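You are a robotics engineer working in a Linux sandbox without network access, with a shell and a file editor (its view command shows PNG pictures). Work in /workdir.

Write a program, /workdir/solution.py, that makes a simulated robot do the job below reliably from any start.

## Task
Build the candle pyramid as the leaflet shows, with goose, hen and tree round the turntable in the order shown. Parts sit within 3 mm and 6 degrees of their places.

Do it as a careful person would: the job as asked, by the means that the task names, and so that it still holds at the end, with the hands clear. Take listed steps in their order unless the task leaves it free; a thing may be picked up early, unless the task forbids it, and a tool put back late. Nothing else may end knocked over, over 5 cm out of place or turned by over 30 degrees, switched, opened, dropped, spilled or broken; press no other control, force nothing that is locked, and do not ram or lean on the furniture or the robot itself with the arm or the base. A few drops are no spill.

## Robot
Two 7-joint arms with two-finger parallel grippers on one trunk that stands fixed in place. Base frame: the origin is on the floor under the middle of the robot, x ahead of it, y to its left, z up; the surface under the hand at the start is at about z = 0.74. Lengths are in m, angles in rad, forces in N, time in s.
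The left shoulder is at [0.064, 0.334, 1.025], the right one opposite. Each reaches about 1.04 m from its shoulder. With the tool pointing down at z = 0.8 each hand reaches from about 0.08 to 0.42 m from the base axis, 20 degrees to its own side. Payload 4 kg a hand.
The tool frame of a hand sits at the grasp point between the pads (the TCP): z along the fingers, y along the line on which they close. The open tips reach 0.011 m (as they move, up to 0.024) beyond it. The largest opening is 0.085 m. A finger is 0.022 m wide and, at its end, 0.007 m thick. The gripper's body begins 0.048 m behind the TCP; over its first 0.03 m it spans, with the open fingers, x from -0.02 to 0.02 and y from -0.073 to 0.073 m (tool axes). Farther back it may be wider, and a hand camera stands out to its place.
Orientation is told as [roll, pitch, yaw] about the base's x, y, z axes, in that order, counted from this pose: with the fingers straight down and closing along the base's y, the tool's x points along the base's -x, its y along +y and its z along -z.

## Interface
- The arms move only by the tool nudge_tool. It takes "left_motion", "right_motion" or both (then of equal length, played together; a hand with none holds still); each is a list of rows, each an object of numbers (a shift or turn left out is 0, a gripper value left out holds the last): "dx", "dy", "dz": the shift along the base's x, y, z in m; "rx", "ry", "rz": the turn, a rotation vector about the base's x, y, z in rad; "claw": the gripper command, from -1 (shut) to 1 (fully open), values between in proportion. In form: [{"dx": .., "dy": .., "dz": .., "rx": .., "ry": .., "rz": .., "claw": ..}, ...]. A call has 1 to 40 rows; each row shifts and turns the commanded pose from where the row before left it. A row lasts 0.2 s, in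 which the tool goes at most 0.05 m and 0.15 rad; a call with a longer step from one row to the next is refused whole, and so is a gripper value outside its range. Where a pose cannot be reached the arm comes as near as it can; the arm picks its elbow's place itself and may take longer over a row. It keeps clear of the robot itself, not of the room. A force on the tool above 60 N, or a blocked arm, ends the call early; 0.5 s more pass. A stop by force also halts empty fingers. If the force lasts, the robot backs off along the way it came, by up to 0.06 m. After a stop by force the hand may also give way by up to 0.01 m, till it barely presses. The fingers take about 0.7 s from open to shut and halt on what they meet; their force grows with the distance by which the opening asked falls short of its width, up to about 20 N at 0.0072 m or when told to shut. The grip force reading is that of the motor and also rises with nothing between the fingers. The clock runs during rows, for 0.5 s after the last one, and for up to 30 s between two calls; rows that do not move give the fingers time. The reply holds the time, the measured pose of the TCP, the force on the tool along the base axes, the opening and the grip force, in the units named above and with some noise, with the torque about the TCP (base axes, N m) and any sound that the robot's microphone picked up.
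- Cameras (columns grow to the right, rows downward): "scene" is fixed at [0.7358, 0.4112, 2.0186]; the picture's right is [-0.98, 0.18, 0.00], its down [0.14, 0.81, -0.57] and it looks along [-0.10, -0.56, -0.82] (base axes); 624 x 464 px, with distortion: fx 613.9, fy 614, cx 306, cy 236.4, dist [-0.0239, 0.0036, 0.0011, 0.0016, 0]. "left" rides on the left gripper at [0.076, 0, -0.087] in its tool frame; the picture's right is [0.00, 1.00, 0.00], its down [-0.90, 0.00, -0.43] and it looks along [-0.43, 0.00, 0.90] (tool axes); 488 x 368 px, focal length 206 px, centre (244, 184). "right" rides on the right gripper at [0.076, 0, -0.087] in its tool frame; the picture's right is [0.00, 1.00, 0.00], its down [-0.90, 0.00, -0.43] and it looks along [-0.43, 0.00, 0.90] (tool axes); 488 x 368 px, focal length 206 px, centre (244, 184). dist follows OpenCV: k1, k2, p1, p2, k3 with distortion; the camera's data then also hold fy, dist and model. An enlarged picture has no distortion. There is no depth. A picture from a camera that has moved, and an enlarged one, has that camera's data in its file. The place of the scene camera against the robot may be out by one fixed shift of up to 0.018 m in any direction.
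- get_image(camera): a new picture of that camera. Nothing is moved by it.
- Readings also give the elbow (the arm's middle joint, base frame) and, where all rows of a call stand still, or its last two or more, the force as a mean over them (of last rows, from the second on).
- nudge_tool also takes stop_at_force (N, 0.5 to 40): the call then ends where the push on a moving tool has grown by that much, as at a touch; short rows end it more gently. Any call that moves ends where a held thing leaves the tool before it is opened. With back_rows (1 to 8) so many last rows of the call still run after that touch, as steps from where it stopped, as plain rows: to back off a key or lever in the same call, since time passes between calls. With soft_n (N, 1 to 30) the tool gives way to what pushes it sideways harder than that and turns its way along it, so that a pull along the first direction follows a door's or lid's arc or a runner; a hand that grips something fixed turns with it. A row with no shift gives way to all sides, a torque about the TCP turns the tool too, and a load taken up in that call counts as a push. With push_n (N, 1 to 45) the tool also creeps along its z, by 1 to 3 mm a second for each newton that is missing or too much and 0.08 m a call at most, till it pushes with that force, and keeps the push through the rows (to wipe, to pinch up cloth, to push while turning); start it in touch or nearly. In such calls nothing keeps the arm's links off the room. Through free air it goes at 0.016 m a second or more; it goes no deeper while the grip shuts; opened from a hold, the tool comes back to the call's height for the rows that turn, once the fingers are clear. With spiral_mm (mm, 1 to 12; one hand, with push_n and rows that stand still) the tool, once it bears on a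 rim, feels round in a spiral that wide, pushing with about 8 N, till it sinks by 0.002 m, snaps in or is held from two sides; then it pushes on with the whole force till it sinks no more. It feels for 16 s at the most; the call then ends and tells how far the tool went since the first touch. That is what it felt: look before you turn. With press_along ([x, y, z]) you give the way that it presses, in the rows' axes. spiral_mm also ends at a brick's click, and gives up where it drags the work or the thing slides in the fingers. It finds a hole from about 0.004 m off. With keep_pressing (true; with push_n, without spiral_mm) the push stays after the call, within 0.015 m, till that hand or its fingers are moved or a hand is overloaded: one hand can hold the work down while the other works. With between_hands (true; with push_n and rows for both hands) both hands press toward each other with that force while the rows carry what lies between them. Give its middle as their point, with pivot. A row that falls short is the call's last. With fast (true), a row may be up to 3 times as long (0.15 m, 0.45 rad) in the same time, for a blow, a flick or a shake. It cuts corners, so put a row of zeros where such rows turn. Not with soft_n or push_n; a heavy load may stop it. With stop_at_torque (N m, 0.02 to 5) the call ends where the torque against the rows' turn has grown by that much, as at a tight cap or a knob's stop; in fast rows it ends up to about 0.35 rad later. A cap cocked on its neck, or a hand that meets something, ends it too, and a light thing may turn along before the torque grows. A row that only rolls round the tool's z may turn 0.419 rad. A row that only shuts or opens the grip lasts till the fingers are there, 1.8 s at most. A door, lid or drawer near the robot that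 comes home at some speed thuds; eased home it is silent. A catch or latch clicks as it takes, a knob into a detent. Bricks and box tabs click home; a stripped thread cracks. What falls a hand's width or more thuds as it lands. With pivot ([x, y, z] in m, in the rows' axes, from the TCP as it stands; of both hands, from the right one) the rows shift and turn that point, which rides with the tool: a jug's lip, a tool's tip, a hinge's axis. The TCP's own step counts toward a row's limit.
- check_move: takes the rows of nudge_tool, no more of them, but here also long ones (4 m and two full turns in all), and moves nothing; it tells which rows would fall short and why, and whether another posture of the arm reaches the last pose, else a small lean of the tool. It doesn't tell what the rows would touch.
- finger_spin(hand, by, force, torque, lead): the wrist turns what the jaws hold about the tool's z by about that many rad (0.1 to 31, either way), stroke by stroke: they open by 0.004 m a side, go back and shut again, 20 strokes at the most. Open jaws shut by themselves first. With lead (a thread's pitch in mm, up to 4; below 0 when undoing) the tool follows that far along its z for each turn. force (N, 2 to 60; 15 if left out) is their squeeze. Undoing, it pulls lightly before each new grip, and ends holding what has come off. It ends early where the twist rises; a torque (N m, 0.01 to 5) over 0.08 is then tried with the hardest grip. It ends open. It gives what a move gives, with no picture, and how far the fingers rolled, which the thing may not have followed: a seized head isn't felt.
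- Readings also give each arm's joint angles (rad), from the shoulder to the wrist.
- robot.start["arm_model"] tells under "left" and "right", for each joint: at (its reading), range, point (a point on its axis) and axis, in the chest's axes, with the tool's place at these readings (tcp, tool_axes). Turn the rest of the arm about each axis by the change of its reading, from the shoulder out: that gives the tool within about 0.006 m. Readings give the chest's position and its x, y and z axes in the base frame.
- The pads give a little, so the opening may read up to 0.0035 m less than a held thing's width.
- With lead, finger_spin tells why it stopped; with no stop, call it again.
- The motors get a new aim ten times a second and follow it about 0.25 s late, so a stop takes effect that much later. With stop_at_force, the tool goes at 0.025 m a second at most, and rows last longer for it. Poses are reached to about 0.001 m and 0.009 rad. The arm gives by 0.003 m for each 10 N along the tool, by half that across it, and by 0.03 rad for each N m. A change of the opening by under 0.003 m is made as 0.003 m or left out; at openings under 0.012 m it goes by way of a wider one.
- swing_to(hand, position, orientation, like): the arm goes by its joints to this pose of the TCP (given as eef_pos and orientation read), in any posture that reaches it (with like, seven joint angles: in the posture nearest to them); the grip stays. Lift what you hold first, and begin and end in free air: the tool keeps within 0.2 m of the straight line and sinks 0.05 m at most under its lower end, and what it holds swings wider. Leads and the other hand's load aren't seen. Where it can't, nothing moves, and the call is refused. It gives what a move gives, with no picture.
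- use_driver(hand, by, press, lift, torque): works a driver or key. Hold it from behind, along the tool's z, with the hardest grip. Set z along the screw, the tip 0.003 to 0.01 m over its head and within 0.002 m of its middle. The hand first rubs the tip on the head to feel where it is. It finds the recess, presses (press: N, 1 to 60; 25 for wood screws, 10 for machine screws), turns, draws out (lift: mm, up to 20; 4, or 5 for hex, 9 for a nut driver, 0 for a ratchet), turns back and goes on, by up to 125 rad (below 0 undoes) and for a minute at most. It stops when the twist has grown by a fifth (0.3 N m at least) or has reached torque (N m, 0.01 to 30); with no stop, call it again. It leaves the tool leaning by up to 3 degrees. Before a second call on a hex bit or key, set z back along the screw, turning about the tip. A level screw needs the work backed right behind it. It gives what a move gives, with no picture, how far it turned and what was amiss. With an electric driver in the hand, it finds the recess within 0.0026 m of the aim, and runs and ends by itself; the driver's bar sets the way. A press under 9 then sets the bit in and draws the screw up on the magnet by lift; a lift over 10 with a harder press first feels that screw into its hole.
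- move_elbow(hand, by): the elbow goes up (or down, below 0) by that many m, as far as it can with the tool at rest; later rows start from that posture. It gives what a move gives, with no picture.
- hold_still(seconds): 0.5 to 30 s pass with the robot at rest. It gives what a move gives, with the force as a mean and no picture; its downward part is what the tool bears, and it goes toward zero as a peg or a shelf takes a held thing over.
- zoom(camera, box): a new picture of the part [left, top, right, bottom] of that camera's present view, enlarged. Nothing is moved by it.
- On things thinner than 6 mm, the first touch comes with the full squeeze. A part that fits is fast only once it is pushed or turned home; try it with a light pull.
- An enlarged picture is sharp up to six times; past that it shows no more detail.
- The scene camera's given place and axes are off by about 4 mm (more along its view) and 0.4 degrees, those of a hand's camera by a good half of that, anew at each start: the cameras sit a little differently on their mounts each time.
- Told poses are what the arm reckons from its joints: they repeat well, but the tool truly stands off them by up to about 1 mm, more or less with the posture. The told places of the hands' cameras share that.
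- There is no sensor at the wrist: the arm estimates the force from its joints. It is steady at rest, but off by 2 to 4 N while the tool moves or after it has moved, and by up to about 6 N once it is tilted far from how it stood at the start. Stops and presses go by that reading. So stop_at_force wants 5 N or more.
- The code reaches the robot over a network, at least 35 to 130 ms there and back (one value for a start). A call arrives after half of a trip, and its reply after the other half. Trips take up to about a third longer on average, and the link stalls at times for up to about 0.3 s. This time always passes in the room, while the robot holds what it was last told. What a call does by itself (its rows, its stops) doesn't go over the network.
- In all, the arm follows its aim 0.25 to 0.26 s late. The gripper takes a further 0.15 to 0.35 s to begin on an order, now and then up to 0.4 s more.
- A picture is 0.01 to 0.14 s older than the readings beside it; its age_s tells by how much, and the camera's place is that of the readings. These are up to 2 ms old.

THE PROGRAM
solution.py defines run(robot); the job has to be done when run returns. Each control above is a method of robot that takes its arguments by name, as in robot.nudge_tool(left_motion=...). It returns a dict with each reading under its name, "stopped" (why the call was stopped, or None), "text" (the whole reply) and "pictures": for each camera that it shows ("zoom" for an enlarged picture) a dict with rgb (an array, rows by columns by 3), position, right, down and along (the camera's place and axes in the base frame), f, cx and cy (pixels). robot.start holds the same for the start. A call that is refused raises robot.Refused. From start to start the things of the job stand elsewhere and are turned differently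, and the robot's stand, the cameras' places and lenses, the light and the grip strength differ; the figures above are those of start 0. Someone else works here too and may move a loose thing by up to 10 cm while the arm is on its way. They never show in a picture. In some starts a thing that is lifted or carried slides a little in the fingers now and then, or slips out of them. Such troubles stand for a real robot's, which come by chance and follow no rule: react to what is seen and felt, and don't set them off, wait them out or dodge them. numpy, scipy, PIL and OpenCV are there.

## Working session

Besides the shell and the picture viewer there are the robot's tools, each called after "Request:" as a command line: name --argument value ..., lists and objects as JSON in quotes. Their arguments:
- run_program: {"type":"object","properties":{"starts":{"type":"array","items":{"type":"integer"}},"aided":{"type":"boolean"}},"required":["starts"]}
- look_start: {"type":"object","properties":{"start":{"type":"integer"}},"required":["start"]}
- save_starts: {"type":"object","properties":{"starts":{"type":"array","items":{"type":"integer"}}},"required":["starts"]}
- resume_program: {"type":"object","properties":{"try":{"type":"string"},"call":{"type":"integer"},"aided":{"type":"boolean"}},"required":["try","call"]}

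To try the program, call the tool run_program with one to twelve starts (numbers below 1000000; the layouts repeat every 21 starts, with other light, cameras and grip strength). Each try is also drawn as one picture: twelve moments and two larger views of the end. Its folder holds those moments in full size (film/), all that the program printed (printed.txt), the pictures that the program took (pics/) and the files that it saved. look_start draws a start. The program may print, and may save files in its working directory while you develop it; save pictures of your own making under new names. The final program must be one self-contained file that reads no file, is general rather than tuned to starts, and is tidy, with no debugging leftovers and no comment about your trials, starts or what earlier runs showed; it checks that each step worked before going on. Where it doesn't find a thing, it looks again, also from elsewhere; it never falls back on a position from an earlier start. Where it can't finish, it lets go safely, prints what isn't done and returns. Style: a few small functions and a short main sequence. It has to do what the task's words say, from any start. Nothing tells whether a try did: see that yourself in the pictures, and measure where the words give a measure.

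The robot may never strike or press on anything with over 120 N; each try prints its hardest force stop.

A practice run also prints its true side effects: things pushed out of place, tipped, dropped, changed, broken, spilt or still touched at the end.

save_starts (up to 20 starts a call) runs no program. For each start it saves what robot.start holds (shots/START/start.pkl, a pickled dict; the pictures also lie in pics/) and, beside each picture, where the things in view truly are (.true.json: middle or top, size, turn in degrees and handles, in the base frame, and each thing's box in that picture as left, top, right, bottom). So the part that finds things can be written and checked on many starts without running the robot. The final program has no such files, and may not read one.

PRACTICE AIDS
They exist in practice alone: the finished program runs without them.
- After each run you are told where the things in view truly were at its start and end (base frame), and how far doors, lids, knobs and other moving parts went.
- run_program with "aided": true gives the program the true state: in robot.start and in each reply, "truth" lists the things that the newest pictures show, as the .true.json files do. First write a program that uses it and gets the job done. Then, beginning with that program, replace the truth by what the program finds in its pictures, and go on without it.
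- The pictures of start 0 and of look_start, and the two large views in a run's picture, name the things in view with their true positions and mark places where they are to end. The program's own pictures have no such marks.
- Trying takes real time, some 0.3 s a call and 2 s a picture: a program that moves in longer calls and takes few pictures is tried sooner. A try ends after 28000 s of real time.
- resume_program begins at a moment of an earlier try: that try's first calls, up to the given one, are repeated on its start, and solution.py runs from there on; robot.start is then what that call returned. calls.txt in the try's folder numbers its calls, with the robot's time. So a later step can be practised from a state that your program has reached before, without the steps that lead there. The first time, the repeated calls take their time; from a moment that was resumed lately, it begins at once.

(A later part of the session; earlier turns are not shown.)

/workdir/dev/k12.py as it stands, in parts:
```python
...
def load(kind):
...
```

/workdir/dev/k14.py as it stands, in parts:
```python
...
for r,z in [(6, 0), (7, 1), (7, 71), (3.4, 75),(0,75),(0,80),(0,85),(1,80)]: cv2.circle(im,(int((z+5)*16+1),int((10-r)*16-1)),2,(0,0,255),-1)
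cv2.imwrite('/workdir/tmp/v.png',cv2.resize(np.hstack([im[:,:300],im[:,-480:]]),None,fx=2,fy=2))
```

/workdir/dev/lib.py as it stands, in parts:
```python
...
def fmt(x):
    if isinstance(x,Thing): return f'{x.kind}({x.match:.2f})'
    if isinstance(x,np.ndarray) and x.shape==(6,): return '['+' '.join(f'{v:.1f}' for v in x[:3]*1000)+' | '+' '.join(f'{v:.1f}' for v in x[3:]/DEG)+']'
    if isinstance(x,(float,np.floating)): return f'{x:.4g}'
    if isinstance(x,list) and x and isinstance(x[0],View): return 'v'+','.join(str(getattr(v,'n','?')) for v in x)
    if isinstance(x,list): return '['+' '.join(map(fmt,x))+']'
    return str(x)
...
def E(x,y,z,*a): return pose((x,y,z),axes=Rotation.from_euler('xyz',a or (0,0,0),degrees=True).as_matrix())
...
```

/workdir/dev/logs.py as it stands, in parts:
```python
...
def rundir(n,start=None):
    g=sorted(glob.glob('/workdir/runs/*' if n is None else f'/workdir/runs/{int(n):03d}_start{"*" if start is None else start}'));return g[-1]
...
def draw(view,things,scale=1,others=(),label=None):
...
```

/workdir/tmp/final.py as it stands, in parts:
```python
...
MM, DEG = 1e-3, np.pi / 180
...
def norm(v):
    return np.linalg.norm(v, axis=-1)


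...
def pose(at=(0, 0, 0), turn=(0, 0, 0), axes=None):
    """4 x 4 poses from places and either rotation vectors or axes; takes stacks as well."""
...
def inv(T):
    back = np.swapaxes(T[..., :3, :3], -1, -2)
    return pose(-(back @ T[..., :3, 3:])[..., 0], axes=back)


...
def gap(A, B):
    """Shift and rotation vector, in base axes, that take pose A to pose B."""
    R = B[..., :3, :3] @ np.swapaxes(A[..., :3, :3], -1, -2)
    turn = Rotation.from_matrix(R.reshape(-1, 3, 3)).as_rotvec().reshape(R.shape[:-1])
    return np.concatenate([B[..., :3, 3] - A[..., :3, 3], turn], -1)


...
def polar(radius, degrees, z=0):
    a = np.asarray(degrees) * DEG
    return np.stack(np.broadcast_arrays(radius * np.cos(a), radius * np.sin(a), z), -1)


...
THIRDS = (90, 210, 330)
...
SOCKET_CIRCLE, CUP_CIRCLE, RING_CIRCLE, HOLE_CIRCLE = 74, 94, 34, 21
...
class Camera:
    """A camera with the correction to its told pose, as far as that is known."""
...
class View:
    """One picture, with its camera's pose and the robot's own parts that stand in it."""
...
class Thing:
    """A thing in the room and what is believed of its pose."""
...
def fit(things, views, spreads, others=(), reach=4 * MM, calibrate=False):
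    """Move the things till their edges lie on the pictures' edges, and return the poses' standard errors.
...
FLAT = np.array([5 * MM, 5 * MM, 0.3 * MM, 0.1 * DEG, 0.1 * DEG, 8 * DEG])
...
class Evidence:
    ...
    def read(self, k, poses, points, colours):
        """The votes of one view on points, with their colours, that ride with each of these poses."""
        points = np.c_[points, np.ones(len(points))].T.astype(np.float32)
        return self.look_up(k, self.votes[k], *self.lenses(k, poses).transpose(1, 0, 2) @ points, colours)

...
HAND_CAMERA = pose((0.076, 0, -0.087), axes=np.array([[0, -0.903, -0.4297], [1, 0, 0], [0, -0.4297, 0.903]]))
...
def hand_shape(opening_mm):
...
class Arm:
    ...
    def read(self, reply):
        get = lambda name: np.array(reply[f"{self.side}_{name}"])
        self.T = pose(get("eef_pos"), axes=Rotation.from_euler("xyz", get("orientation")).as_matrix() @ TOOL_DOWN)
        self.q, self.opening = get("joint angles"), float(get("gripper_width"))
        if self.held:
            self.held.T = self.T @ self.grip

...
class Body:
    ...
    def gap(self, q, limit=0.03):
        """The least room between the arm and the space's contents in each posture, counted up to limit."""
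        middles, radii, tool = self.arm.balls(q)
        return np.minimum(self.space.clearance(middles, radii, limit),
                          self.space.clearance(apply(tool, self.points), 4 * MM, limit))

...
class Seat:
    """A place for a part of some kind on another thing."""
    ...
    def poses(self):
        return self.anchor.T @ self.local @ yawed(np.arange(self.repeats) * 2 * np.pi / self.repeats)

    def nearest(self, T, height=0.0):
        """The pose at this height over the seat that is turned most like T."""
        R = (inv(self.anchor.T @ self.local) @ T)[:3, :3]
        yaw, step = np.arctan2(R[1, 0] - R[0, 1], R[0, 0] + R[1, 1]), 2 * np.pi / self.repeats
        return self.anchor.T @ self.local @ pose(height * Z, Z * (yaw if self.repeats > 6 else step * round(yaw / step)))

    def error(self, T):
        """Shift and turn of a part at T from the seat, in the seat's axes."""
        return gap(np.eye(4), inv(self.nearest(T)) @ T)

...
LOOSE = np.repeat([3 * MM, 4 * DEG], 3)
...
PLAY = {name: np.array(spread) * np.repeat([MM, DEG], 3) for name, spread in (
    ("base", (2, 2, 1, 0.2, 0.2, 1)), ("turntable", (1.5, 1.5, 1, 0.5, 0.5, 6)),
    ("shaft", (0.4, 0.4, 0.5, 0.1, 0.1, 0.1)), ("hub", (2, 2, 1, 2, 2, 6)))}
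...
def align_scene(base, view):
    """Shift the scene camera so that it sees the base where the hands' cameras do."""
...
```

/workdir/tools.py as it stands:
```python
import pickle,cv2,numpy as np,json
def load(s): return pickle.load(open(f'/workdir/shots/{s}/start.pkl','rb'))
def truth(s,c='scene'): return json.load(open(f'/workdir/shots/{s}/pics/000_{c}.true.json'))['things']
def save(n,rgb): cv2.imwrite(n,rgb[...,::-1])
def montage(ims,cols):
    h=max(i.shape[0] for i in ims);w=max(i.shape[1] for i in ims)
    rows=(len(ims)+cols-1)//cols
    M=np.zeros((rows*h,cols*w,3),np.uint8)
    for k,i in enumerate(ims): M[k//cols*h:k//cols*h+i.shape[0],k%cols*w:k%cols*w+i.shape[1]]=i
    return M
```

```bash
cd /workdir && cat src/g_arm.py
```

```text
# ---------------------------------------------------------------- the robot's body

TOOL_DOWN = np.diag([-1.0, 1.0, -1.0])
FULL_OPENING = 0.085
POST_RADIUS = 0.06
MAST, MAST_RADIUS = np.array([-0.05, 0]), 0.1
HAND_CAMERA = pose((0.076, 0, -0.087), axes=np.array([[0, -0.903, -0.4297], [1, 0, 0], [0, -0.4297, 0.903]]))
BALL = unit(np.random.default_rng(1).normal(size=(300, 3)))


def finger_tip(opening):
    """How far the finger tips reach beyond the TCP."""
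    return np.sqrt(0.05715 ** 2 - (opening / 2 - 0.0049) ** 2) - 0.032


def link(start, end, radius, half_width):
    ends = np.vstack([polar(radius, np.arange(0, 360, 45))[:, :2] + at for at in (start, end)])
    return [Solid([(x, y, z) for x in (-half_width, half_width) for y, z in ends], OTHER, 4)]


@functools.cache
def hand_shape(opening_mm):
    half, tip = opening_mm / 2, finger_tip(opening_mm * MM) / MM
    solids = block((-20, 20), (-19, 19), (-80, -48), OTHER, spacing=4)
    solids += block((-30, 30), (-42, 42), (-105, -74), OTHER, 8, spacing=6)
    solids += block((-57, -36), (-19, 19), (-117, -80), OTHER, spacing=6)
    for side in (np.array([1, 1]), np.array([-1, 1])):
        inner, outer = np.array([half + 7.8, tip - 44.6]), np.array([half + 25.7, tip - 51])
        elbow = np.array([54.5 + 7.6 * half / 42.5, -63 - 24 * half / 42.5])
        solids += block((-11, 11), sorted(side[0] * np.array([half, half + 7])), (tip - 37.5, tip), OTHER)
        solids += link(side * (half + 7, tip - 24), side * outer, 6, 13.5) + link(side * inner, side * outer, 6, 13.5)
        solids += link(side * (12.7, -76.6), side * inner, 6, 19.5) + link(side * outer, side * elbow, 6, 13.5)
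        solids += link(side * (30.6, -83), side * elbow, 6, 10)
    return Shape(solids)


@functools.cache
def hand_points(opening_mm):
    """Places and radii of small balls on the hand's skin, close together at the finger tips."""
    shape = hand_shape(opening_mm)
    points = np.vstack([shape.corners, shape.skin[:, :3]])
    size = np.select([points[:, 2] > 0.002, points[:, 2] > -0.04], [0.003, 0.005], 0.009)
    keep = np.unique(np.c_[np.round(points / size[:, None]), size], axis=0, return_index=True)[1]
    return points[keep], 0.7 * (size[keep] - 0.003)


def whole_mm(opening):
    return 2 * round(opening / (2 * MM))


WRIST_BALLS = np.array([[0, 0, -0.115, 0.043], [0, 0, -0.145, 0.046], [0, 0, -0.175, 0.046], [0, 0, -0.21, 0.046],
                        [0.08, 0, -0.1, 0.034], [0.05, 0, -0.115, 0.025],
                        [0.056, 0.024, -0.166, 0.027], [0.056, -0.024, -0.166, 0.027]])


class Arm:
    """One arm: its kinematics, its latest readings and what it holds."""

    def __init__(self, start, side):
        model, chest = start["arm_model"][side], np.array(start["chest position"])
        self.side, self.limits = side, np.array(model["range"])
        self.points, self.axes = np.array(model["point"]) + chest, unit(model["axis"])
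        self.home = pose(model["tcp"] + chest, axes=Rotation.from_matrix(np.transpose(model["tool_axes"])).as_matrix())
        for j, angle in enumerate(model["at"]):
            back = pose(self.points[j], -angle * self.axes[j]) @ pose(-self.points[j])
            self.points[j:], self.axes[j:] = apply(back, self.points[j:]), self.axes[j:] @ back[:3, :3].T
            self.home = back @ self.home
        self.shoulder = np.r_[self.points[0, :2], self.points[1, 2]]
        self.lengths = np.diff(np.r_[self.points[[1, 3, 5], 2], self.home[2, 3]])
        self.camera = Camera(side, 3 * MM, 0.3 * DEG)
        self.held, self.grip, self.width = None, np.eye(4), 0.0
        self.read(start)
        self.aim = self.T

    def read(self, reply):
        get = lambda name: np.array(reply[f"{self.side}_{name}"])
        self.T = pose(get("eef_pos"), axes=Rotation.from_euler("xyz", get("orientation")).as_matrix() @ TOOL_DOWN)
        self.q, self.opening = get("joint angles"), float(get("gripper_width"))
        if self.held:
            self.held.T = self.T @ self.grip

    def forward(self, q):
        """Tool poses, and the joints' places and axes, for a stack of postures."""
        R, shift, places, axes = np.eye(3), np.zeros((len(q), 3)), [], []
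        for point, axis, angle in zip(self.points, self.axes, q.T[:, :, None, None]):
            places.append(R @ point + shift)
            K = np.cross(np.eye(3), axis)
            R = R @ (np.eye(3) + np.sin(angle) * K + (1 - np.cos(angle)) * K @ K)
            axes.append(R @ axis)
            shift = places[-1] - R @ point
        return pose(shift, axes=R) @ self.home, np.stack(places, 1), np.stack(axes, 1)

    def follow(self, q, T):
        """The postures next to q that put the tool at T, and whether they do within the joints' ranges."""
        q = np.broadcast_to(q, np.broadcast_shapes(q.shape, T.shape[:-2] + (7,))).reshape(-1, 7)
        for _ in range(7):
            tool, places, axes = self.forward(q)
            error = gap(tool, T)
            J = np.concatenate([np.cross(axes, tool[:, None, :3, 3] - places), axes], 2)
            step = (J @ np.linalg.solve(J.transpose(0, 2, 1) @ J + 1e-5 * np.eye(6), error[..., None]))[..., 0]
            q = q + step / np.maximum(1, norm(step) / 0.4)[:, None]
        return q, (norm(error) < 5e-4) & (self.slack(q) > 0.06)

    def sweep(self, q, tools):
        """The postures that lead from q through these tool poses, or None."""
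        way = [q]
        for T in tools:
            (q,), (ok,) = self.follow(q, T[None])
            if not ok or q[3] < 0.25 or abs(q - way[-1]).max() > 0.7:
                return None
            way.append(q)
        return way

    def slack(self, q):
        return np.minimum(q - self.limits[:, 0], self.limits[:, 1] - q).min(-1)

    def postures(self, T):
        """Rough postures for a stack of tool poses, with what each costs (infinite: out of reach)."""
        upper, lower, hand = self.lengths
        reach = T[:, None, :3, 3] - hand * T[:, None, :3, 2] - self.shoulder
        bend = (norm(reach) ** 2 - upper ** 2 - lower ** 2) / (2 * upper * lower)
        elbow = np.arccos(np.clip(bend, -1, 1))
        lift = np.arctan2(lower * np.sin(elbow), upper + lower * bend)[..., None]
        swivel, out = np.linspace(-1.2, 1.2, 7), unit(reach)
        aside = unit(np.cross(Z, out))
        up = np.cos(swivel)[:, None] * np.cross(out, aside) + np.sin(swivel)[:, None] * aside
        z, y = np.cos(lift) * out + np.sin(lift) * up, np.cross(up, out)
        arm = np.stack([np.cross(y, z), y, z], -1)
        fore = arm @ pose(turn=elbow[..., None] * Y)[..., :3, :3]
        wrist = np.swapaxes(fore, -1, -2) @ T[:, None, :3, :3] @ self.home[:3, :3].T
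        elbow = np.broadcast_to(elbow[..., None], z.shape[:2] + (1,))
        q = np.hstack([np.concatenate([zyz(arm, 1), elbow, zyz(wrist, k)], -1) for k in (1, -1)])
        q *= np.sign(self.axes.sum(1))
        cost = (0.25 * np.tile(swivel, 2) ** 2 + 6 * np.maximum(0.4 - self.slack(q), 0)
                + 2 * np.maximum(0.35 - abs(q[..., 5]), 0) + 1.5 * np.maximum(0.6 - q[..., 3], 0))
        return q, np.where((self.slack(q) > 0.12) & (q[..., 3] > 0.25), cost, np.inf)

    def balls(self, q):
        """Middles and radii of balls that enclose the links and the wrist, for a stack of postures."""
        tool, places, _ = self.forward(q)
        runs = [(1, 3, 8), (3, 5, 7), (5, 6, 3)]
        middles = [places[:, a, None] + np.linspace(0.2 * (a == 1), 1, n, endpoint=False)[:, None]
                   * (places[:, b] - places[:, a])[:, None] for a, b, n in runs]
        radii = np.r_[np.repeat([0.065, 0.058, 0.055], [8, 7, 3]), WRIST_BALLS[:, 3]]
        return np.concatenate(middles + [apply(tool, WRIST_BALLS[:, :3])], 1), radii, tool

    def mount_room(self, middles, radii):
        """The least room between each set of balls and the robot's mast or the posts that the arms stand on."""
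        offsets = np.concatenate([middles[:, 11:] - self.shoulder, middles - self.shoulder * [1, -1, 1]], 1)
        posts = norm(np.maximum(offsets, [-9, -9, 0])) - np.r_[radii[11:], radii] - POST_RADIUS
        return np.minimum(posts.min(1), (norm(middles[..., :2] - MAST) - radii - MAST_RADIUS).min(1))

    def hand(self, opening=None):
        return hand_shape(whole_mm(self.opening if opening is None else opening))

    def cloud(self, q=None):
        """Points on the skin of the arm and its load."""
        middles, radii, tool = self.balls((self.q if q is None else q)[None])
        balls = middles[0][:, None] + radii[:, None, None] * BALL
        load = [apply(tool[0] @ self.grip, self.held.shape.skin[:, :3])] if self.held else []
        return np.vstack([balls.reshape(-1, 3), apply(tool[0], self.hand().skin[:, :3])] + load)


def body_of(arms, q=None):
    """The hands' shapes, and balls for the rest of the arms, as they stand now (or would in posture q)."""
    middles, radii, tools = zip(*[arm.balls((arm.q if q is None else q)[None]) for arm in arms])
    return [(arm.hand(), T[0]) for arm, T in zip(arms, tools)], np.hstack(middles)[0], 0.92 * np.hstack(radii)


def zyz(R, way):
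    return np.stack([np.arctan2(way * R[..., 1, 2], way * R[..., 0, 2]), way * np.arccos(np.clip(R[..., 2, 2], -1, 1)),
                     np.arctan2(way * R[..., 2, 1], -way * R[..., 2, 0])], -1)
```

```bash
cd /workdir && export OPENBLAS_NUM_THREADS=1 && sed -n 1,75p dev/lib.py | cut -c1-220; for n in 765 766 767; do python3 -c "
import json;d=json.load(open('runs/023_start20/pics/${n}_zoom.json'));print({k:d[k] for k in d if k in('position','along','right','down','camera','f')})"; done
```

```text
"""dev loader: exec all src files into the caller's namespace"""
import glob,sys,pickle,time
sys.path.insert(0,'/workdir')
from tools import load,truth,save,montage
for _f in sorted(glob.glob('/workdir/src/*.py')): exec(compile(open(_f).read(),_f,'exec'))
np.set_printoptions(precision=4,suppress=True,linewidth=170)
KIND={'pyramid base':'base','turned column':'column','pyramid candle':'candle','pyramid turntable':'turntable','wooden goose':'goose','wooden hen':'hen','wooden apple tree':'tree','pyramid yoke':'yoke','vane hub':'hub','
def rough_things(tr):
    out=[]
    for t in tr:
        k=KIND[t['name']];sh=SHAPES[k];T=pose(t['centre'],Z*t['yaw']*DEG)
        mid=sh.middle*[0,0,1] if k in('goose','hen') else sh.middle
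        out.append(Thing(k,T@pose(-mid)))
    return out
class Rec:
    """wraps the robot: records calls and zoom pictures"""
    def __init__(s,robot): s.r=robot;s.start=robot.start;s.Refused=robot.Refused;s.log=[];s.tag='';s.last=robot.start
    def __getattr__(s,n):
        def f(**k):
            t0=time.time()
            try: r=getattr(s.r,n)(**k)
            except s.r.Refused as e: s.log.append((n,k,{'refused':str(e)},s.tag,0));raise
            s.log.append((n,k,r,s.tag,time.time()-t0))
            if 'clock' in r and 'left_eef_pos' in r: s.last=r
            return r
        return f
    def dump(s): pickle.dump((s.start,s.log),open('log.pkl','wb'))
def fmt(x):
    if isinstance(x,Thing): return f'{x.kind}({x.match:.2f})'
    if isinstance(x,np.ndarray) and x.shape==(6,): return '['+' '.join(f'{v:.1f}' for v in x[:3]*1000)+' | '+' '.join(f'{v:.1f}' for v in x[3:]/DEG)+']'
    if isinstance(x,(float,np.floating)): return f'{x:.4g}'
    if isinstance(x,list) and x and isinstance(x[0],View): return 'v'+','.join(str(getattr(v,'n','?')) for v in x)
    if isinstance(x,list): return '['+' '.join(map(fmt,x))+']'
    return str(x)
class DevRig(Rig):
    """prints notes, numbers the views and keeps the believed world at each note"""
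    def __init__(s,robot): Rig.__init__(s,robot);s.nv=0;s.notes=[];s.out=open('notes.txt','w');s.t0=time.process_time()
    def snap(s,*a,**k):
        v=Rig.snap(s,*a,**k);v.n=s.nv;s.nv+=1;return v
    def note(s,*a):
        r=s.robot;line=f"{len(getattr(r,'log',()))} t={getattr(r,'last',{}).get('clock',0):.0f} c={time.process_time()-s.t0:.0f} "+' '.join(map(fmt,a));s.out.write(line+'\n');s.out.flush()
        vs=next((x for x in a if isinstance(x,list) and x and isinstance(x[0],View)),[])
        s.notes.append(dict(line=line,clock=getattr(r,'last',{}).get('clock',0),seats=[t.seat and (s.things.index(t.seat.anchor),t.seat.local) for t in s.things],hands=[(a.held and s.things.index(a.held),a.grip,a.width,a
    def dump(s): s.robot.dump();pickle.dump(s.notes,open('notes.pkl','wb'))
def E(x,y,z,*a): return pose((x,y,z),axes=Rotation.from_euler('xyz',a or (0,0,0),degrees=True).as_matrix())
def world2():
    W=[('base',E(.7006,.1316,.74,0,0,-90)),('turntable',E(.5522,.5329,.7406,-18.07,-9.02,46.9)@pose(3*MM*Z)),('yoke',E(.7999,.4666,.7473,-3.78,-6.54,-124.75)),
     ('goose',E(.5462,.1027,.74,0,0,131.3)),('hen',E(.534,.045,.74,0,0,37.7)),('tree',E(.6065,-.3096,.74)),('hub',E(.6005,-.4068,.74,0,0,78.7)),
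     ('stand',E(.6391,.3448,.74)),('rack',E(.7002,-.1952,.74)),('block',E(.5991,.5226,.74,0,0,3.7)),('tripod',E(.7837,.3712,.74,0,0,32.2)),('leaflet',E(.9415,.088,.74))]
    W+=[('column',E(.6697,y,.7546)) for y in(.2897,.3447,.4)]+[('candle',E(.6092,y,.7537)) for y in(.29,.345,.4)]
    W+=[('vane',E(.7005,y,.7736,-3.2,0,0)) for y in(-.0576,-.1126,-.2226)]+[('vane',E(.8982,-.0398,.7521,-64.6,0,-100.8)),('vane',E(.6104,-.1311,.752,-64,0,50.8)),('vane',E(.5281,-.1701,.752,-64,0,79.4))]
    return [Thing(k,T) for k,T in W]

class Fake:
    """kinematics only"""
    class Refused(Exception): pass
    def __init__(s,start): s.start=start;s.arms={k:Arm(start,k) for k in('left','right')};s.clock=0
    def reply(s):
        r={'stopped':None,'clock':s.clock}
        for k,a in s.arms.items():
            r.update({k+'_eef_pos':a.T[:3,3],k+'_orientation':Rotation.from_matrix(a.T[:3,:3]@TOOL_DOWN).as_euler('xyz'),k+'_joint angles':a.q,k+'_gripper_width':a.opening,k+'_force':np.zeros(3),k+'_finger_force':0})
        return r
    def swing_to(s,hand,position,orientation,like):
        a=s.arms[hand];s.clock+=.7+abs(a.q-like).max()/.34;a.q=np.array(like);a.T=a.forward(a.q[None])[0][0];return s.reply()
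    def nudge_tool(s,**k):
        for h,a in s.arms.items():
            for row in k.get(h+'_motion',()):
                a.T=moved(a.T,np.array([row.get(n,0) for n in('dx','dy','dz','rx','ry','rz')],float));q,ok=a.follow(a.q,a.T[None]);a.q=q[0];s.clock+=.2
                if not ok[0]: print('   !! unreachable row',h,a.q.round(2))
                if 'claw' in row: a.opening=(row['claw']+1)/2*.085;s.clock+=.8
        s.clock+=.6;return s.reply()
    def zoom(s,camera,box):
        p=dict(s.start['pictures'][camera]);p['rgb']=np.zeros((8,8,3),np.uint8);s.clock+=.15
        return {'pictures':{'zoom':p},'stopped':None}

{'position': [0.5275, -0.1278, 1.0387], 'right': [0.0836, -0.5021, -0.8608], 'down': [-0.9449, 0.2346, -0.2285], 'along': [0.3166, 0.8325, -0.4548], 'f': 492.9}
{'position': [0.475, 0.1155, 1.2506], 'right': [0.837, 0.224, 0.4993], 'down': [-0.0598, -0.8694, 0.4904], 'along': [0.5439, -0.4403, -0.7144], 'f': 1007.6}
{'position': [0.1827, 0.7162, 2.0727], 'right': [-0.8164, -0.5774, 0.0], 'down': [-0.4906, 0.6937, -0.5274], 'along': [0.3045, -0.4306, -0.8496], 'f': 3578.3}
```

```bash
cd /workdir && python3 - <<'E'
import re
L=[l.split() for l in open('runs/023_start65/calls.txt')]
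s=''
for i,l in enumerate(L):
    if l[0].isdigit():
        if int(l[0])%50==0: s+=f'\n[{l[0]} t={l[1]}]'
        s+={'zoom':'z','nudge_tool':'n','swing_to':'S'}.get(l[3],'?')
print(s)
E
ls runs/023_start65/pics | grep png | awk -F_ '{printf $1" "}' | cut -c1-900
```

```text
SSSzzzzSSzzSSzzSSSzzSSzzSSSzzzSSzzzSSzzzSzzzSSzzz
[50 t=78.1]SSSzzzSSSzzzzSzzzSzzSSzzSzzzzzzzznSznnnnSSSSzzzSzz
[100 t=167.1]znzzznzzznnnzzznSSSSSznnnnSSSzzznzzznzzznnnzzznSzn
[150 t=254.9]nnnSSSSzzznzzznzzznzzznnnzzznSSzznnnnSSSzznzznzznn
[200 t=330.5]nzznSSSSSSzznnnnzzSSSSSSzzznzzznzzznzzznzzznzzznzz
[250 t=400.5]znzzznzzznzzznzzznzzznzzznSSSSSzzzzzzzzSSSSSzzznzz
[300 t=460.2]znzzznzzznzzznzzznzzznzzznzzznzzznSSSSSzzzzzzzzSSS
[350 t=526.3]SzzznzzznzzznzzznzzznzzznzzznzzznnnzzznSzznnnnzzSS
[400 t=593.7]SSSSzzznzzznzzznnnzzznSSSSSSSzznnnnzzSSSSSSzzznzzz
[450 t=692.0]nzzznzznnnzzznSzznnnnSSzzznzzznzzznnnzzznSzznnnnzz
[500 t=770.7]SSSSSSzzznzzznznnnzzznSSSSzznnnnzzSSSzzznzznzznnnz
[550 t=834.2]znSSSzznnnnzzSSSSSSSzznzznzznzznnnzznSSzznnnnSSSzz
[600 t=910.1]znzznzznnnzznSSznnnnzzSSzzznzznzznzznnnzznSSSSzznn
[650 t=980.9]nnzzSSSSSzzznzzznzzznnnzzznSSzznnnnzzSSSSSSSSSzznz
[700 t=1085.7]znznnnzznSzznnnnnSSzznnnnnnSSSnSSSSSSzzzzzzzSSSzSz
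[750 t=1171.7]SSSzSzSznSzznnnnnSSSSSSzznnnnnnSSzzznzzznzzznnnzzz
[800 t=1270.5]nSSzznnnnnSSSSzznnnnnnSSSSzzznzzznzzznnnzzznSSznnn
[850 t=1351.9]nnSnSSSSzzzzzSSzSzSSSzSzSznSSnnnnnnnzznSSzznnnnSSS
[900 t=1456.3]SzzznzzznzzznnnzzzSSSSzzzzz
000 000 000 005 006 007 008 012 013 017 018 024 025 029 030 035 036 037 041 042 043 047 048 049 052 053 054 058 059 060 065 066 067 072 073 074 075 077 078 079 082 083 086 087 090 091 092 093 094 095 096 097 101 112 113 114 117 118 119 121 122 123 126 127 128 132 133 134 143 152 153 154 156 157 158 161 162 163 167 168 169 173 185 186 187 189 190 191 194 195 196 198 199 200 204 205 206 211 212 221 222 224 225 227 228 233 234 243 244 249 250 258 259 260 262 263 264 266 267 268 271 272 273 275 276 277 279 280 281 283 284 285 287 288 289 291 292 293 296 297 298 300 301 302 304 305 306 308 309 310 318 319 320 321 322 323 324 325 331 333 334 336 337 338 340 341 342 344 345 346 348 349 350 352 353 354 357 358 359 361 362 363 365 366 367 369 370 371 379 380 381 382 383 384 385 386 391 392 393 395 396 397 400 401 402 404 405 406 408 409 410 412 413 414 416 417 418 420 421 422 426 427 428 432 433 
```

```bash
cd /workdir && cat > dev/p.py <<'E'
"""montage of a try's own pictures: python3 dev/p.py run start n,n,n [columns]"""
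import sys,glob,cv2,numpy as np
d=f'/workdir/runs/{int(sys.argv[1]):03d}_start{sys.argv[2]}/pics/';ims=[];C=int(sys.argv[4]) if len(sys.argv)>4 else 3
for n in sys.argv[3].split(','):
    im=cv2.resize(cv2.imread(glob.glob(d+f'{int(n):03d}_*.png')[0]),(1464//C,1104//C),interpolation=cv2.INTER_AREA);cv2.putText(im,n,(3,16),0,.6,(0,255,0),2);ims.append(im)
while len(ims)%C: ims.append(ims[0]*0)
cv2.imwrite('/workdir/tmp/v.png',np.vstack([np.hstack(ims[i:i+C]) for i in range(0,len(ims),C)]))
E
python3 dev/p.py 23 65 258,259,260,266,267,268,271,272,273,279,280,281
```

```text
(no output)
```

View /workdir/tmp/v.png

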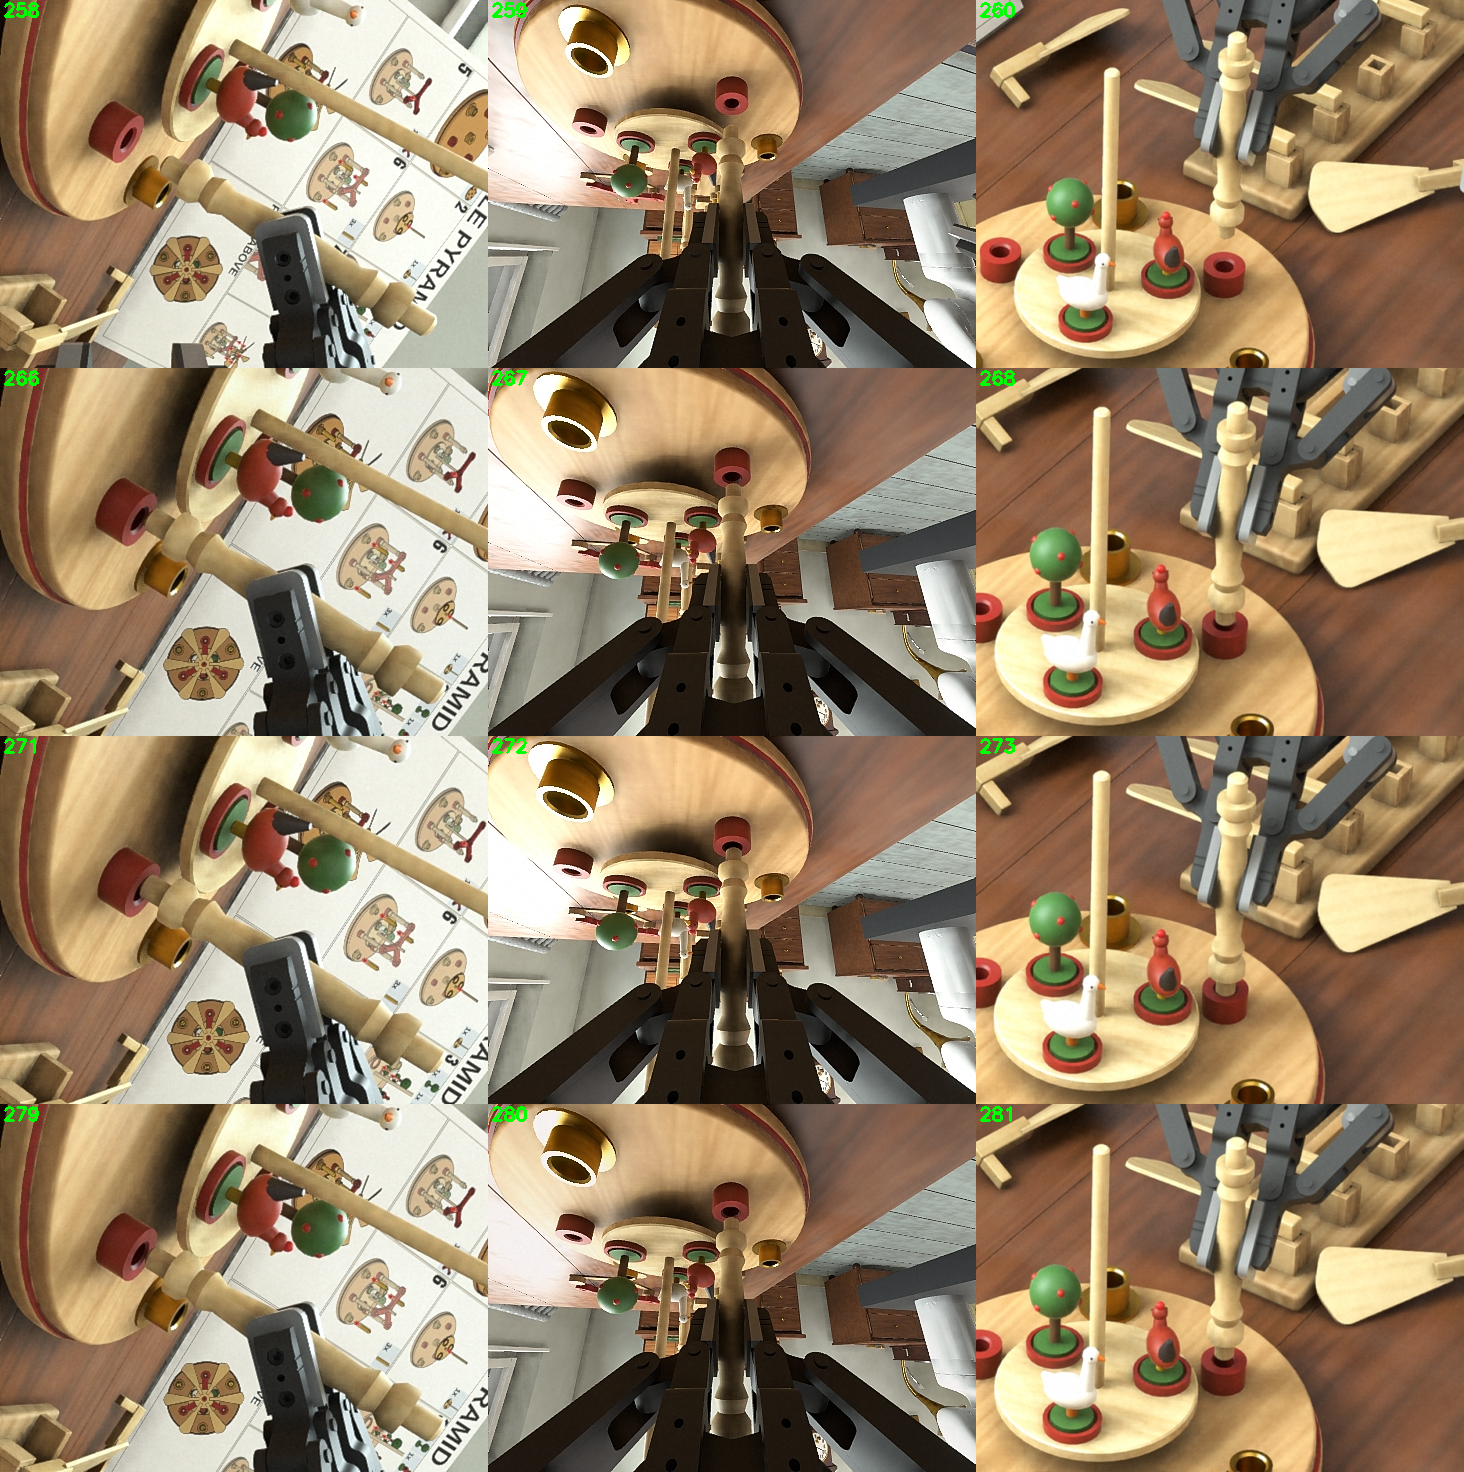

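```bash
cd /workdir && export OPENBLAS_NUM_THREADS=1 && cat runs/023_start65/pics/259_zoom.json | head -c 700; echo; cat > dev/q.py <<'E'
exec(open('/workdir/dev/logs.py').read())
import json
from PIL import Image
def picview(run,start,n,cams={}):
    p=glob.glob(rundir(run,start)+f'/pics/{n:03d}_*.png')[0];d=json.load(open(p[:-3]+'json'));d['rgb']=np.array(Image.open(p).convert('RGB'))
    if 'cx' not in d: d['cx'],d['cy']=d['rgb'].shape[1]/2,d['rgb'].shape[0]/2
    v=View(d,Camera('x',.003,.005),([],np.zeros((1,3)),np.zeros(1)),True);v.n=n;return v
E
cat > dev/k17.py <<'E'
exec(open('/workdir/dev/q.py').read())
for n in [259,263,267,272,276,280,284,288,292,297,301,305,309,337,341,345,349,353,358,362,366,370,396,401,405,409,413,417,421,427]:
    try: v=picview(23,65,n)
    except Exception as e: print(n,e);continue
    T=v.told@inv(HAND_CAMERA);print(n,(T[:3,3]*1000).round(1),T[:3,2].round(3),T[:3,1].round(3))
E
python3 dev/k17.py
```

```text
{"position": [0.6976, -0.0532, 0.888], "right": [-0.9652, -0.2614, 0.002], "down": [-0.0848, 0.3203, 0.9435], "along": [-0.2474, 0.9106, -0.3313], "f": 209.5, "cx": 242.6, "cy": 181.3, "age_s": 0.056}
259 [667.4  58.1 880.6] [-0.187  0.685 -0.705] [-0.965 -0.261  0.002]
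263 [665.7  61.  863.9] [-0.186  0.685 -0.705] [-0.965 -0.261  0.002]
267 [665.   61.8 863.8] [-0.187  0.685 -0.705] [-0.965 -0.261  0.002]
272 [665.   61.7 860. ] [-0.187  0.684 -0.705] [-0.965 -0.261  0.002]
276 [665.6  60.7 863.5] [-0.187  0.685 -0.704] [-0.965 -0.261  0.002]
280 [665.9  60.6 864.2] [-0.186  0.685 -0.705] [-0.965 -0.261  0.001]
284 [664.8  61.6 860. ] [-0.187  0.684 -0.705] [-0.965 -0.262  0.002]
288 [666.6  61.4 863.1] [-0.187  0.685 -0.705] [-0.965 -0.261  0.002]
292 [665.6  62.1 864.1] [-0.187  0.685 -0.705] [-0.965 -0.261  0.002]
297 [665.5  60.8 864. ] [-0.186  0.685 -0.705] [-0.965 -0.261  0.001]
301 [663.9  61.2 860. ] [-0.187  0.684 -0.705] [-0.965 -0.262  0.002]
305 [665.4  61.2 863.2] [-0.186  0.685 -0.705] [-0.965 -0.261  0.002]
309 [667.2  60.9 859.2] [-0.187  0.684 -0.705] [-0.965 -0.261  0.002]
337 [665.3  60.6 865.2] [-0.208  0.688 -0.695] [-0.959 -0.284  0.006]
341 [665.3  60.8 866.5] [-0.208  0.688 -0.695] [-0.959 -0.284  0.006]
345 [666.3  59.5 859.9] [-0.207  0.687 -0.697] [-0.959 -0.283  0.005]
349 [664.6  61.6 863.3] [-0.208  0.688 -0.695] [-0.959 -0.284  0.006]
353 [664.5  61.5 861.2] [-0.2    0.686 -0.699] [-0.959 -0.284 -0.004]
358 [666.   59.7 864.2] [-0.205  0.683 -0.702] [-0.959 -0.284  0.004]
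362 [666.3  59.  858.9] [-0.205  0.682 -0.702] [-0.959 -0.284  0.004]
366 [664.1  61.1 861.4] [-0.21   0.693 -0.69 ] [-0.959 -0.284  0.007]
370 [665.5  60.4 861.2] [-0.213  0.696 -0.686] [-0.958 -0.285  0.008]
396 [666.4  57.8 865.5] [-0.191  0.701 -0.687] [-0.966 -0.258  0.005]
401 [667.3  57.3 859.9] [-0.191  0.7   -0.688] [-0.966 -0.258  0.006]
405 [665.4  59.9 863.4] [-0.191  0.701 -0.687] [-0.966 -0.258  0.005]
409 [665.2  59.6 862.7] [-0.187  0.704 -0.685] [-0.966 -0.258 -0.002]
413 [666.6  58.2 865.5] [-0.188  0.696 -0.693] [-0.966 -0.258  0.002]
417 [666.9  57.3 864.6] [-0.189  0.696 -0.693] [-0.966 -0.258  0.003]
421 [666.7  56.6 849.9] [-0.188  0.697 -0.692] [-0.966 -0.258  0.002]
427 [677.8  17.8 887.6] [-0.188  0.696 -0.693] [-0.966 -0.258  0.003]
```

```bash
cd /workdir && python3 - <<'E'
import cv2,numpy as np
d='runs/023_start65/pics/';ims=[]
for n,(x,y) in ((266,(135,150)),(267,(245,110)),(268,(316,330)),(271,(135,145)),(272,(245,110)),(273,(316,330)),(283,(135,145)),(284,(245,110)),(285,(316,330))):
    im=cv2.imread(d+f'{n}_zoom.png');r=60 if n%4!=3 or n==271 or n==283 else 45
    r=45 if x==245 else 60
    c=cv2.resize(im[y-r:y+r,x-r:x+r],(400,400),interpolation=cv2.INTER_CUBIC);cv2.putText(c,str(n),(3,16),0,.6,(0,255,0),2);ims.append(c)
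cv2.imwrite('tmp/v.png',np.vstack([np.hstack(ims[i:i+3]) for i in range(0,9,3)]))
E
sed -n 17,82p src/e_fit.py
```

```text
def fit(things, views, spreads, others=(), reach=4 * MM, calibrate=False):
    """Move the things till their edges lie on the pictures' edges, and return the poses' standard errors.

    A spread tells how far a pose may be out (three shifts, three turns, base axes). Where several
    views are given each may slip a little, and with calibrate their cameras are corrected too.
    """
    cameras = list(dict.fromkeys(v.camera for v in views)) if calibrate else []
    slipping = views if len(views) > 1 else []
    items = list(things) + cameras + slipping
    column = {id(item): slice(6 * k, 6 * k + 6) for k, item in enumerate(items)}
    slips = [VIEW_SLIP * (0.4 if calibrate else 1)] * len(slipping)
    prior = np.concatenate(list(spreads) + [c.spread for c in cameras] + slips) ** -2.0
    total, information = np.zeros(len(prior)), np.diag(prior)
    for view in views:
        view.slip = np.eye(4)
    for stage in np.geomspace(reach, 0.7 * MM, 2 + max(1, int(2 * np.log2(reach / MM)))):
        rows, offsets, strengths, scales = [], [], [], []
        for thing, view in itertools.product(things, views):
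            edges = contour(thing, view, list(things) + list(others), 150 if stage > 1.5 * MM else 300)
            if len(edges) < 5:
                continue
            points = apply(thing.T, edges[:, :3])
            pixels, normals, pull = edge_normals(view, points, edges[:, 3:] @ thing.T[:3, :3].T)
            span = max(3.0, stage * np.median(norm(pull)))
            J, eye = np.zeros((len(points), len(prior))), view.T
            J[:, column[id(thing)]] = twist_rows(points, pull, thing.T[:3, 3])
            if slipping:
                J[:, column[id(view)]] = -twist_rows(points, pull, eye[:3, 3])
            if calibrate:
                J[:, column[id(view.camera)]] = -twist_rows(points, pull, eye[:3, 3]) @ np.kron(np.eye(2), eye[:3, :3])
            offset, strength = find_edges(view, pixels, normals, span)
            rows.append(J), offsets.append(offset), strengths.append(strength), scales.append(np.full(len(J), span))
        if not rows:
            break
        J, offsets, strengths, scales = map(np.concatenate, (rows, offsets, strengths, scales))
        step, information = robust_step(J, offsets, strengths, scales, prior, total)
        total += step
        for thing in things:
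            thing.T = moved(thing.T, step[column[id(thing)]])
        for view in slipping:
            view.slip = moved(view.T, step[column[id(view)]]) @ inv(view.T) @ view.slip
        for camera in cameras:
            camera.fix = camera.fix @ moved(np.eye(4), step[column[id(camera)]])
    for thing in things:
        thing.match, thing.mismatch = match(thing, views, list(things) + list(others))
    for view in views:
        view.slip = np.eye(4)
    return np.sqrt(np.diag(np.linalg.inv(information)))[:6 * len(things)].reshape(-1, 6)


def robust_step(J, offsets, strengths, scales, prior, total):
    """Least squares in which each point follows its likeliest edge and strays count for little."""
    step = np.zeros(len(prior))
    trust = strengths / (strengths + 3 * EDGE_FLOOR)
    for width in (0.6, 0.5, 0.4, 0.3, 0.25, 0.2):
        errors = (offsets - (J @ step)[:, None]) / (width * scales[:, None])
        weights = trust / (1 + errors ** 2) ** 2
        pick = np.arange(len(J)), weights.argmax(1)
        weight = weights[pick] / (2 * width * scales) ** 2
        information = (J.T * weight) @ J + np.diag(prior)
        step = np.linalg.solve(information, J.T @ (weight * offsets[pick]) - prior * total)
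    return step, information
```

View /workdir/tmp/v.png

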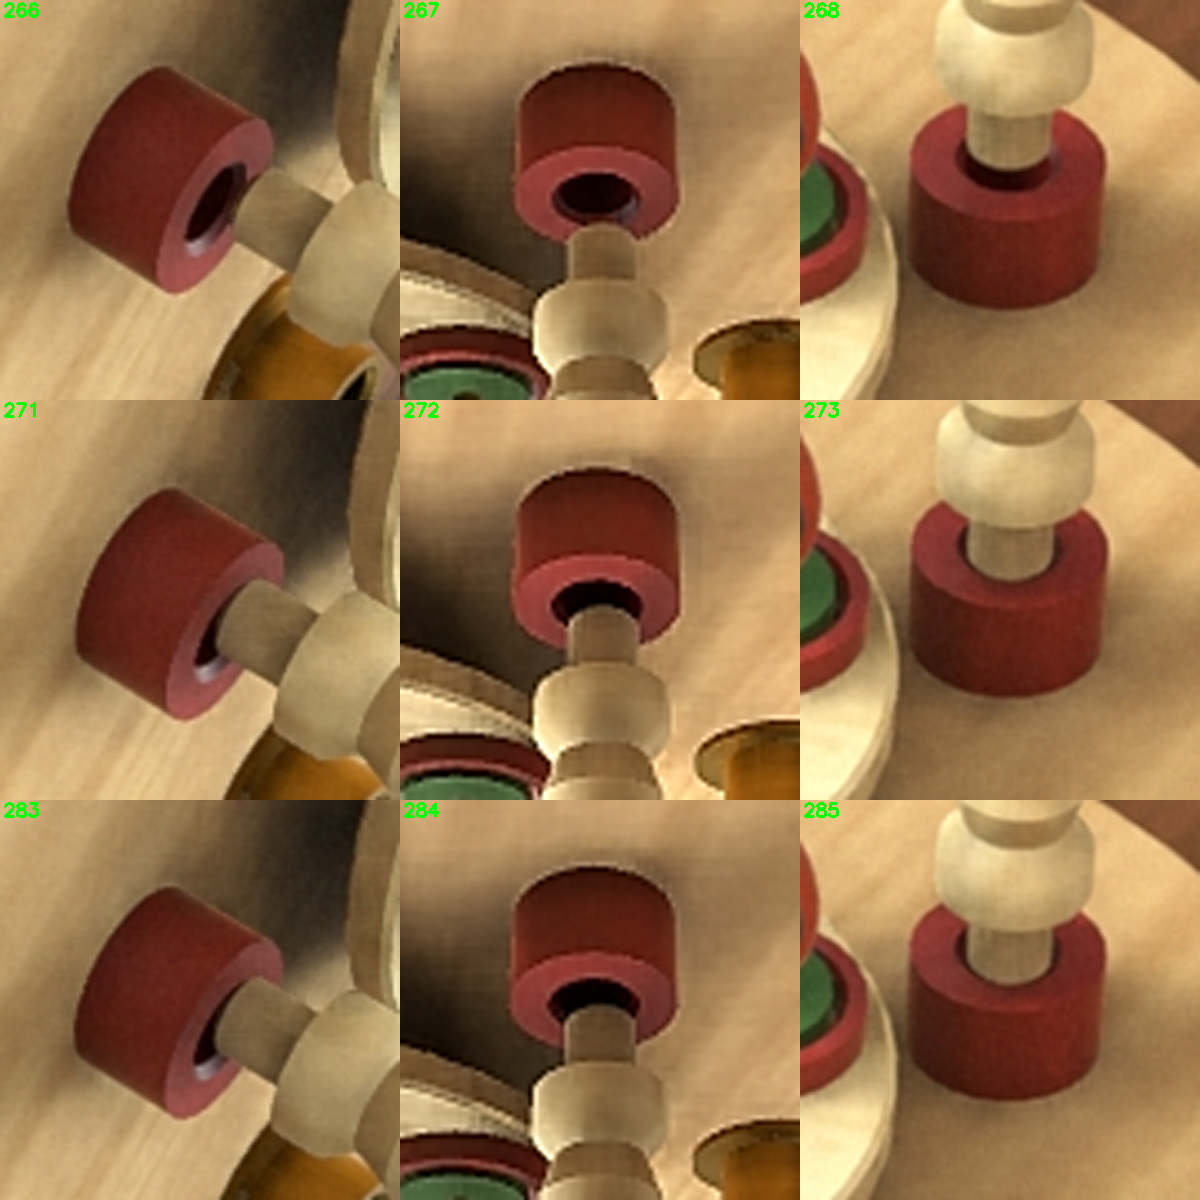

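```bash
cd /workdir && export OPENBLAS_NUM_THREADS=1 && cat > dev/q.py <<'E'
exec(open('/workdir/dev/logs.py').read())
import json
from PIL import Image
CAMS={'left':Camera('left',.003,.3*DEG),'right':Camera('right',.003,.3*DEG),'scene':Camera('scene',.012,.5*DEG)}
def picview(run,start,n,cam,hands=()):
    p=glob.glob(rundir(run,start)+f'/pics/{n:03d}_*.png')[0];d=json.load(open(p[:-3]+'json'));d['rgb']=np.array(Image.open(p).convert('RGB'))
    v=View(d,CAMS[cam],(list(hands),np.zeros((1,3)),np.zeros(1)),True);v.n=n;return v
E
cat > dev/k17.py <<'E'
exec(open('/workdir/dev/q.py').read())
close=[picview(23,65,n,c) for n,c in((12,'left'),(17,'left'),(24,'right'),(29,'right'))];scene=picview(23,65,8,'scene')
print([v.told[:3,3].round(2) for v in close+[scene]])
base=Thing('base',E(.7015,.131,.74,0,0,-90));fit([base],close,[FLAT],reach=6*MM,calibrate=True);print(base.match,base.T[:3,3]);align_scene(base,scene)
for c in CAMS.values(): print(c.name,fmt(gap(np.eye(4),c.fix)))
ims=[]
for n in (266,271):
    T=picview(23,65,n+1,'right').told@inv(HAND_CAMERA);hands=[(hand_shape(16),T)]
    vs=[picview(23,65,n+k,c,hands) for k,c in enumerate(('left','right','scene'))]
    tt=Thing('turntable',base.T@pose(31*MM*Z));b=Thing('base',base.T)
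    seat=min([Seat('column',b,polar(SOCKET_CIRCLE,a,31.8)) for a in THIRDS],key=lambda s:norm(s.poses()[0][:2,3]-[.664,.067]))
    col=Thing('column',seat.nearest(np.eye(4),.015 if n==266 else .012))
    for it in range(3):
        fit([col],vs,[LOOSE],[b,tt]);e0=seat.error(col.T)
        se=fit([col,b],vs,[LOOSE,PLAY['base']],[tt],2.5*MM);print(n,col.match,b.match,fmt(e0),fmt(seat.error(col.T)),fmt(gap(base.T,b.T)),fmt(se[0]))
    ims+=[cv2.resize(draw(v,[col,b],488/v.size[0],[tt]),(488,368)) for v in vs]
cv2.imwrite('/workdir/tmp/v.png',np.vstack([np.hstack(ims[i:i+3]) for i in range(0,len(ims),3)])[...,::-1])
E
python3 dev/k17.py
```

```text
[array([0.57, 0.35, 1.15]), array([0.47, 0.02, 1.15]), array([0.44, 0.17, 1.15]), array([ 0.65, -0.1 ,  1.15]), array([0.06, 1.06, 1.7 ])]
0.8203125 [0.7004 0.1303 0.74  ]
left [-0.5 0.8 -2.9 | -0.1 0.1 -0.1]
right [-0.4 -0.6 1.4 | -0.1 0.1 0.0]
scene [-11.5 -9.3 5.6 | 0.0 0.1 -0.2]
266 0.643574297188755 0.7769145394006659 [-0.3 2.3 15.4 | 0.1 -0.1 -0.0] [-1.3 2.7 16.4 | 0.0 -0.1 0.0] [0.6 0.9 0.2 | 0.0 0.1 -0.0] [0.6 0.7 0.6 | 0.1 0.1 3.3]
266 0.6435045317220544 0.7828507795100222 [-1.6 3.2 16.6 | 0.1 -0.1 -0.0] [-1.3 2.7 16.4 | -0.0 -0.2 0.0] [0.4 1.2 0.3 | 0.1 0.1 -0.0] [0.6 0.7 0.6 | 0.1 0.1 3.3]
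266 0.6429287863590772 0.7812154696132597 [-1.5 2.9 16.5 | 0.0 -0.1 -0.0] [-1.3 2.7 16.4 | -0.0 -0.2 -0.0] [0.3 1.2 0.4 | 0.1 0.1 -0.0] [0.6 0.7 0.6 | 0.1 0.1 3.3]
271 0.6560900716479018 0.7695800227014756 [-0.9 1.9 12.0 | 0.0 -0.0 0.0] [-1.4 2.4 12.6 | -0.1 -0.1 -0.0] [0.2 1.0 0.4 | 0.0 0.1 -0.0] [0.6 0.7 0.6 | 0.1 0.1 3.3]
271 0.6574923547400612 0.7657142857142857 [-1.4 2.9 12.6 | 0.0 -0.1 0.0] [-1.4 2.4 12.5 | -0.1 -0.1 0.0] [0.1 1.2 0.5 | 0.1 0.2 -0.0] [0.6 0.7 0.6 | 0.1 0.1 3.2]
271 0.6598569969356486 0.7685290763968073 [-1.4 2.6 12.4 | -0.0 -0.1 -0.0] [-1.4 2.4 12.5 | -0.1 -0.1 0.0] [0.1 1.3 0.6 | 0.1 0.2 -0.0] [0.6 0.7 0.6 | 0.1 0.1 3.2]
```

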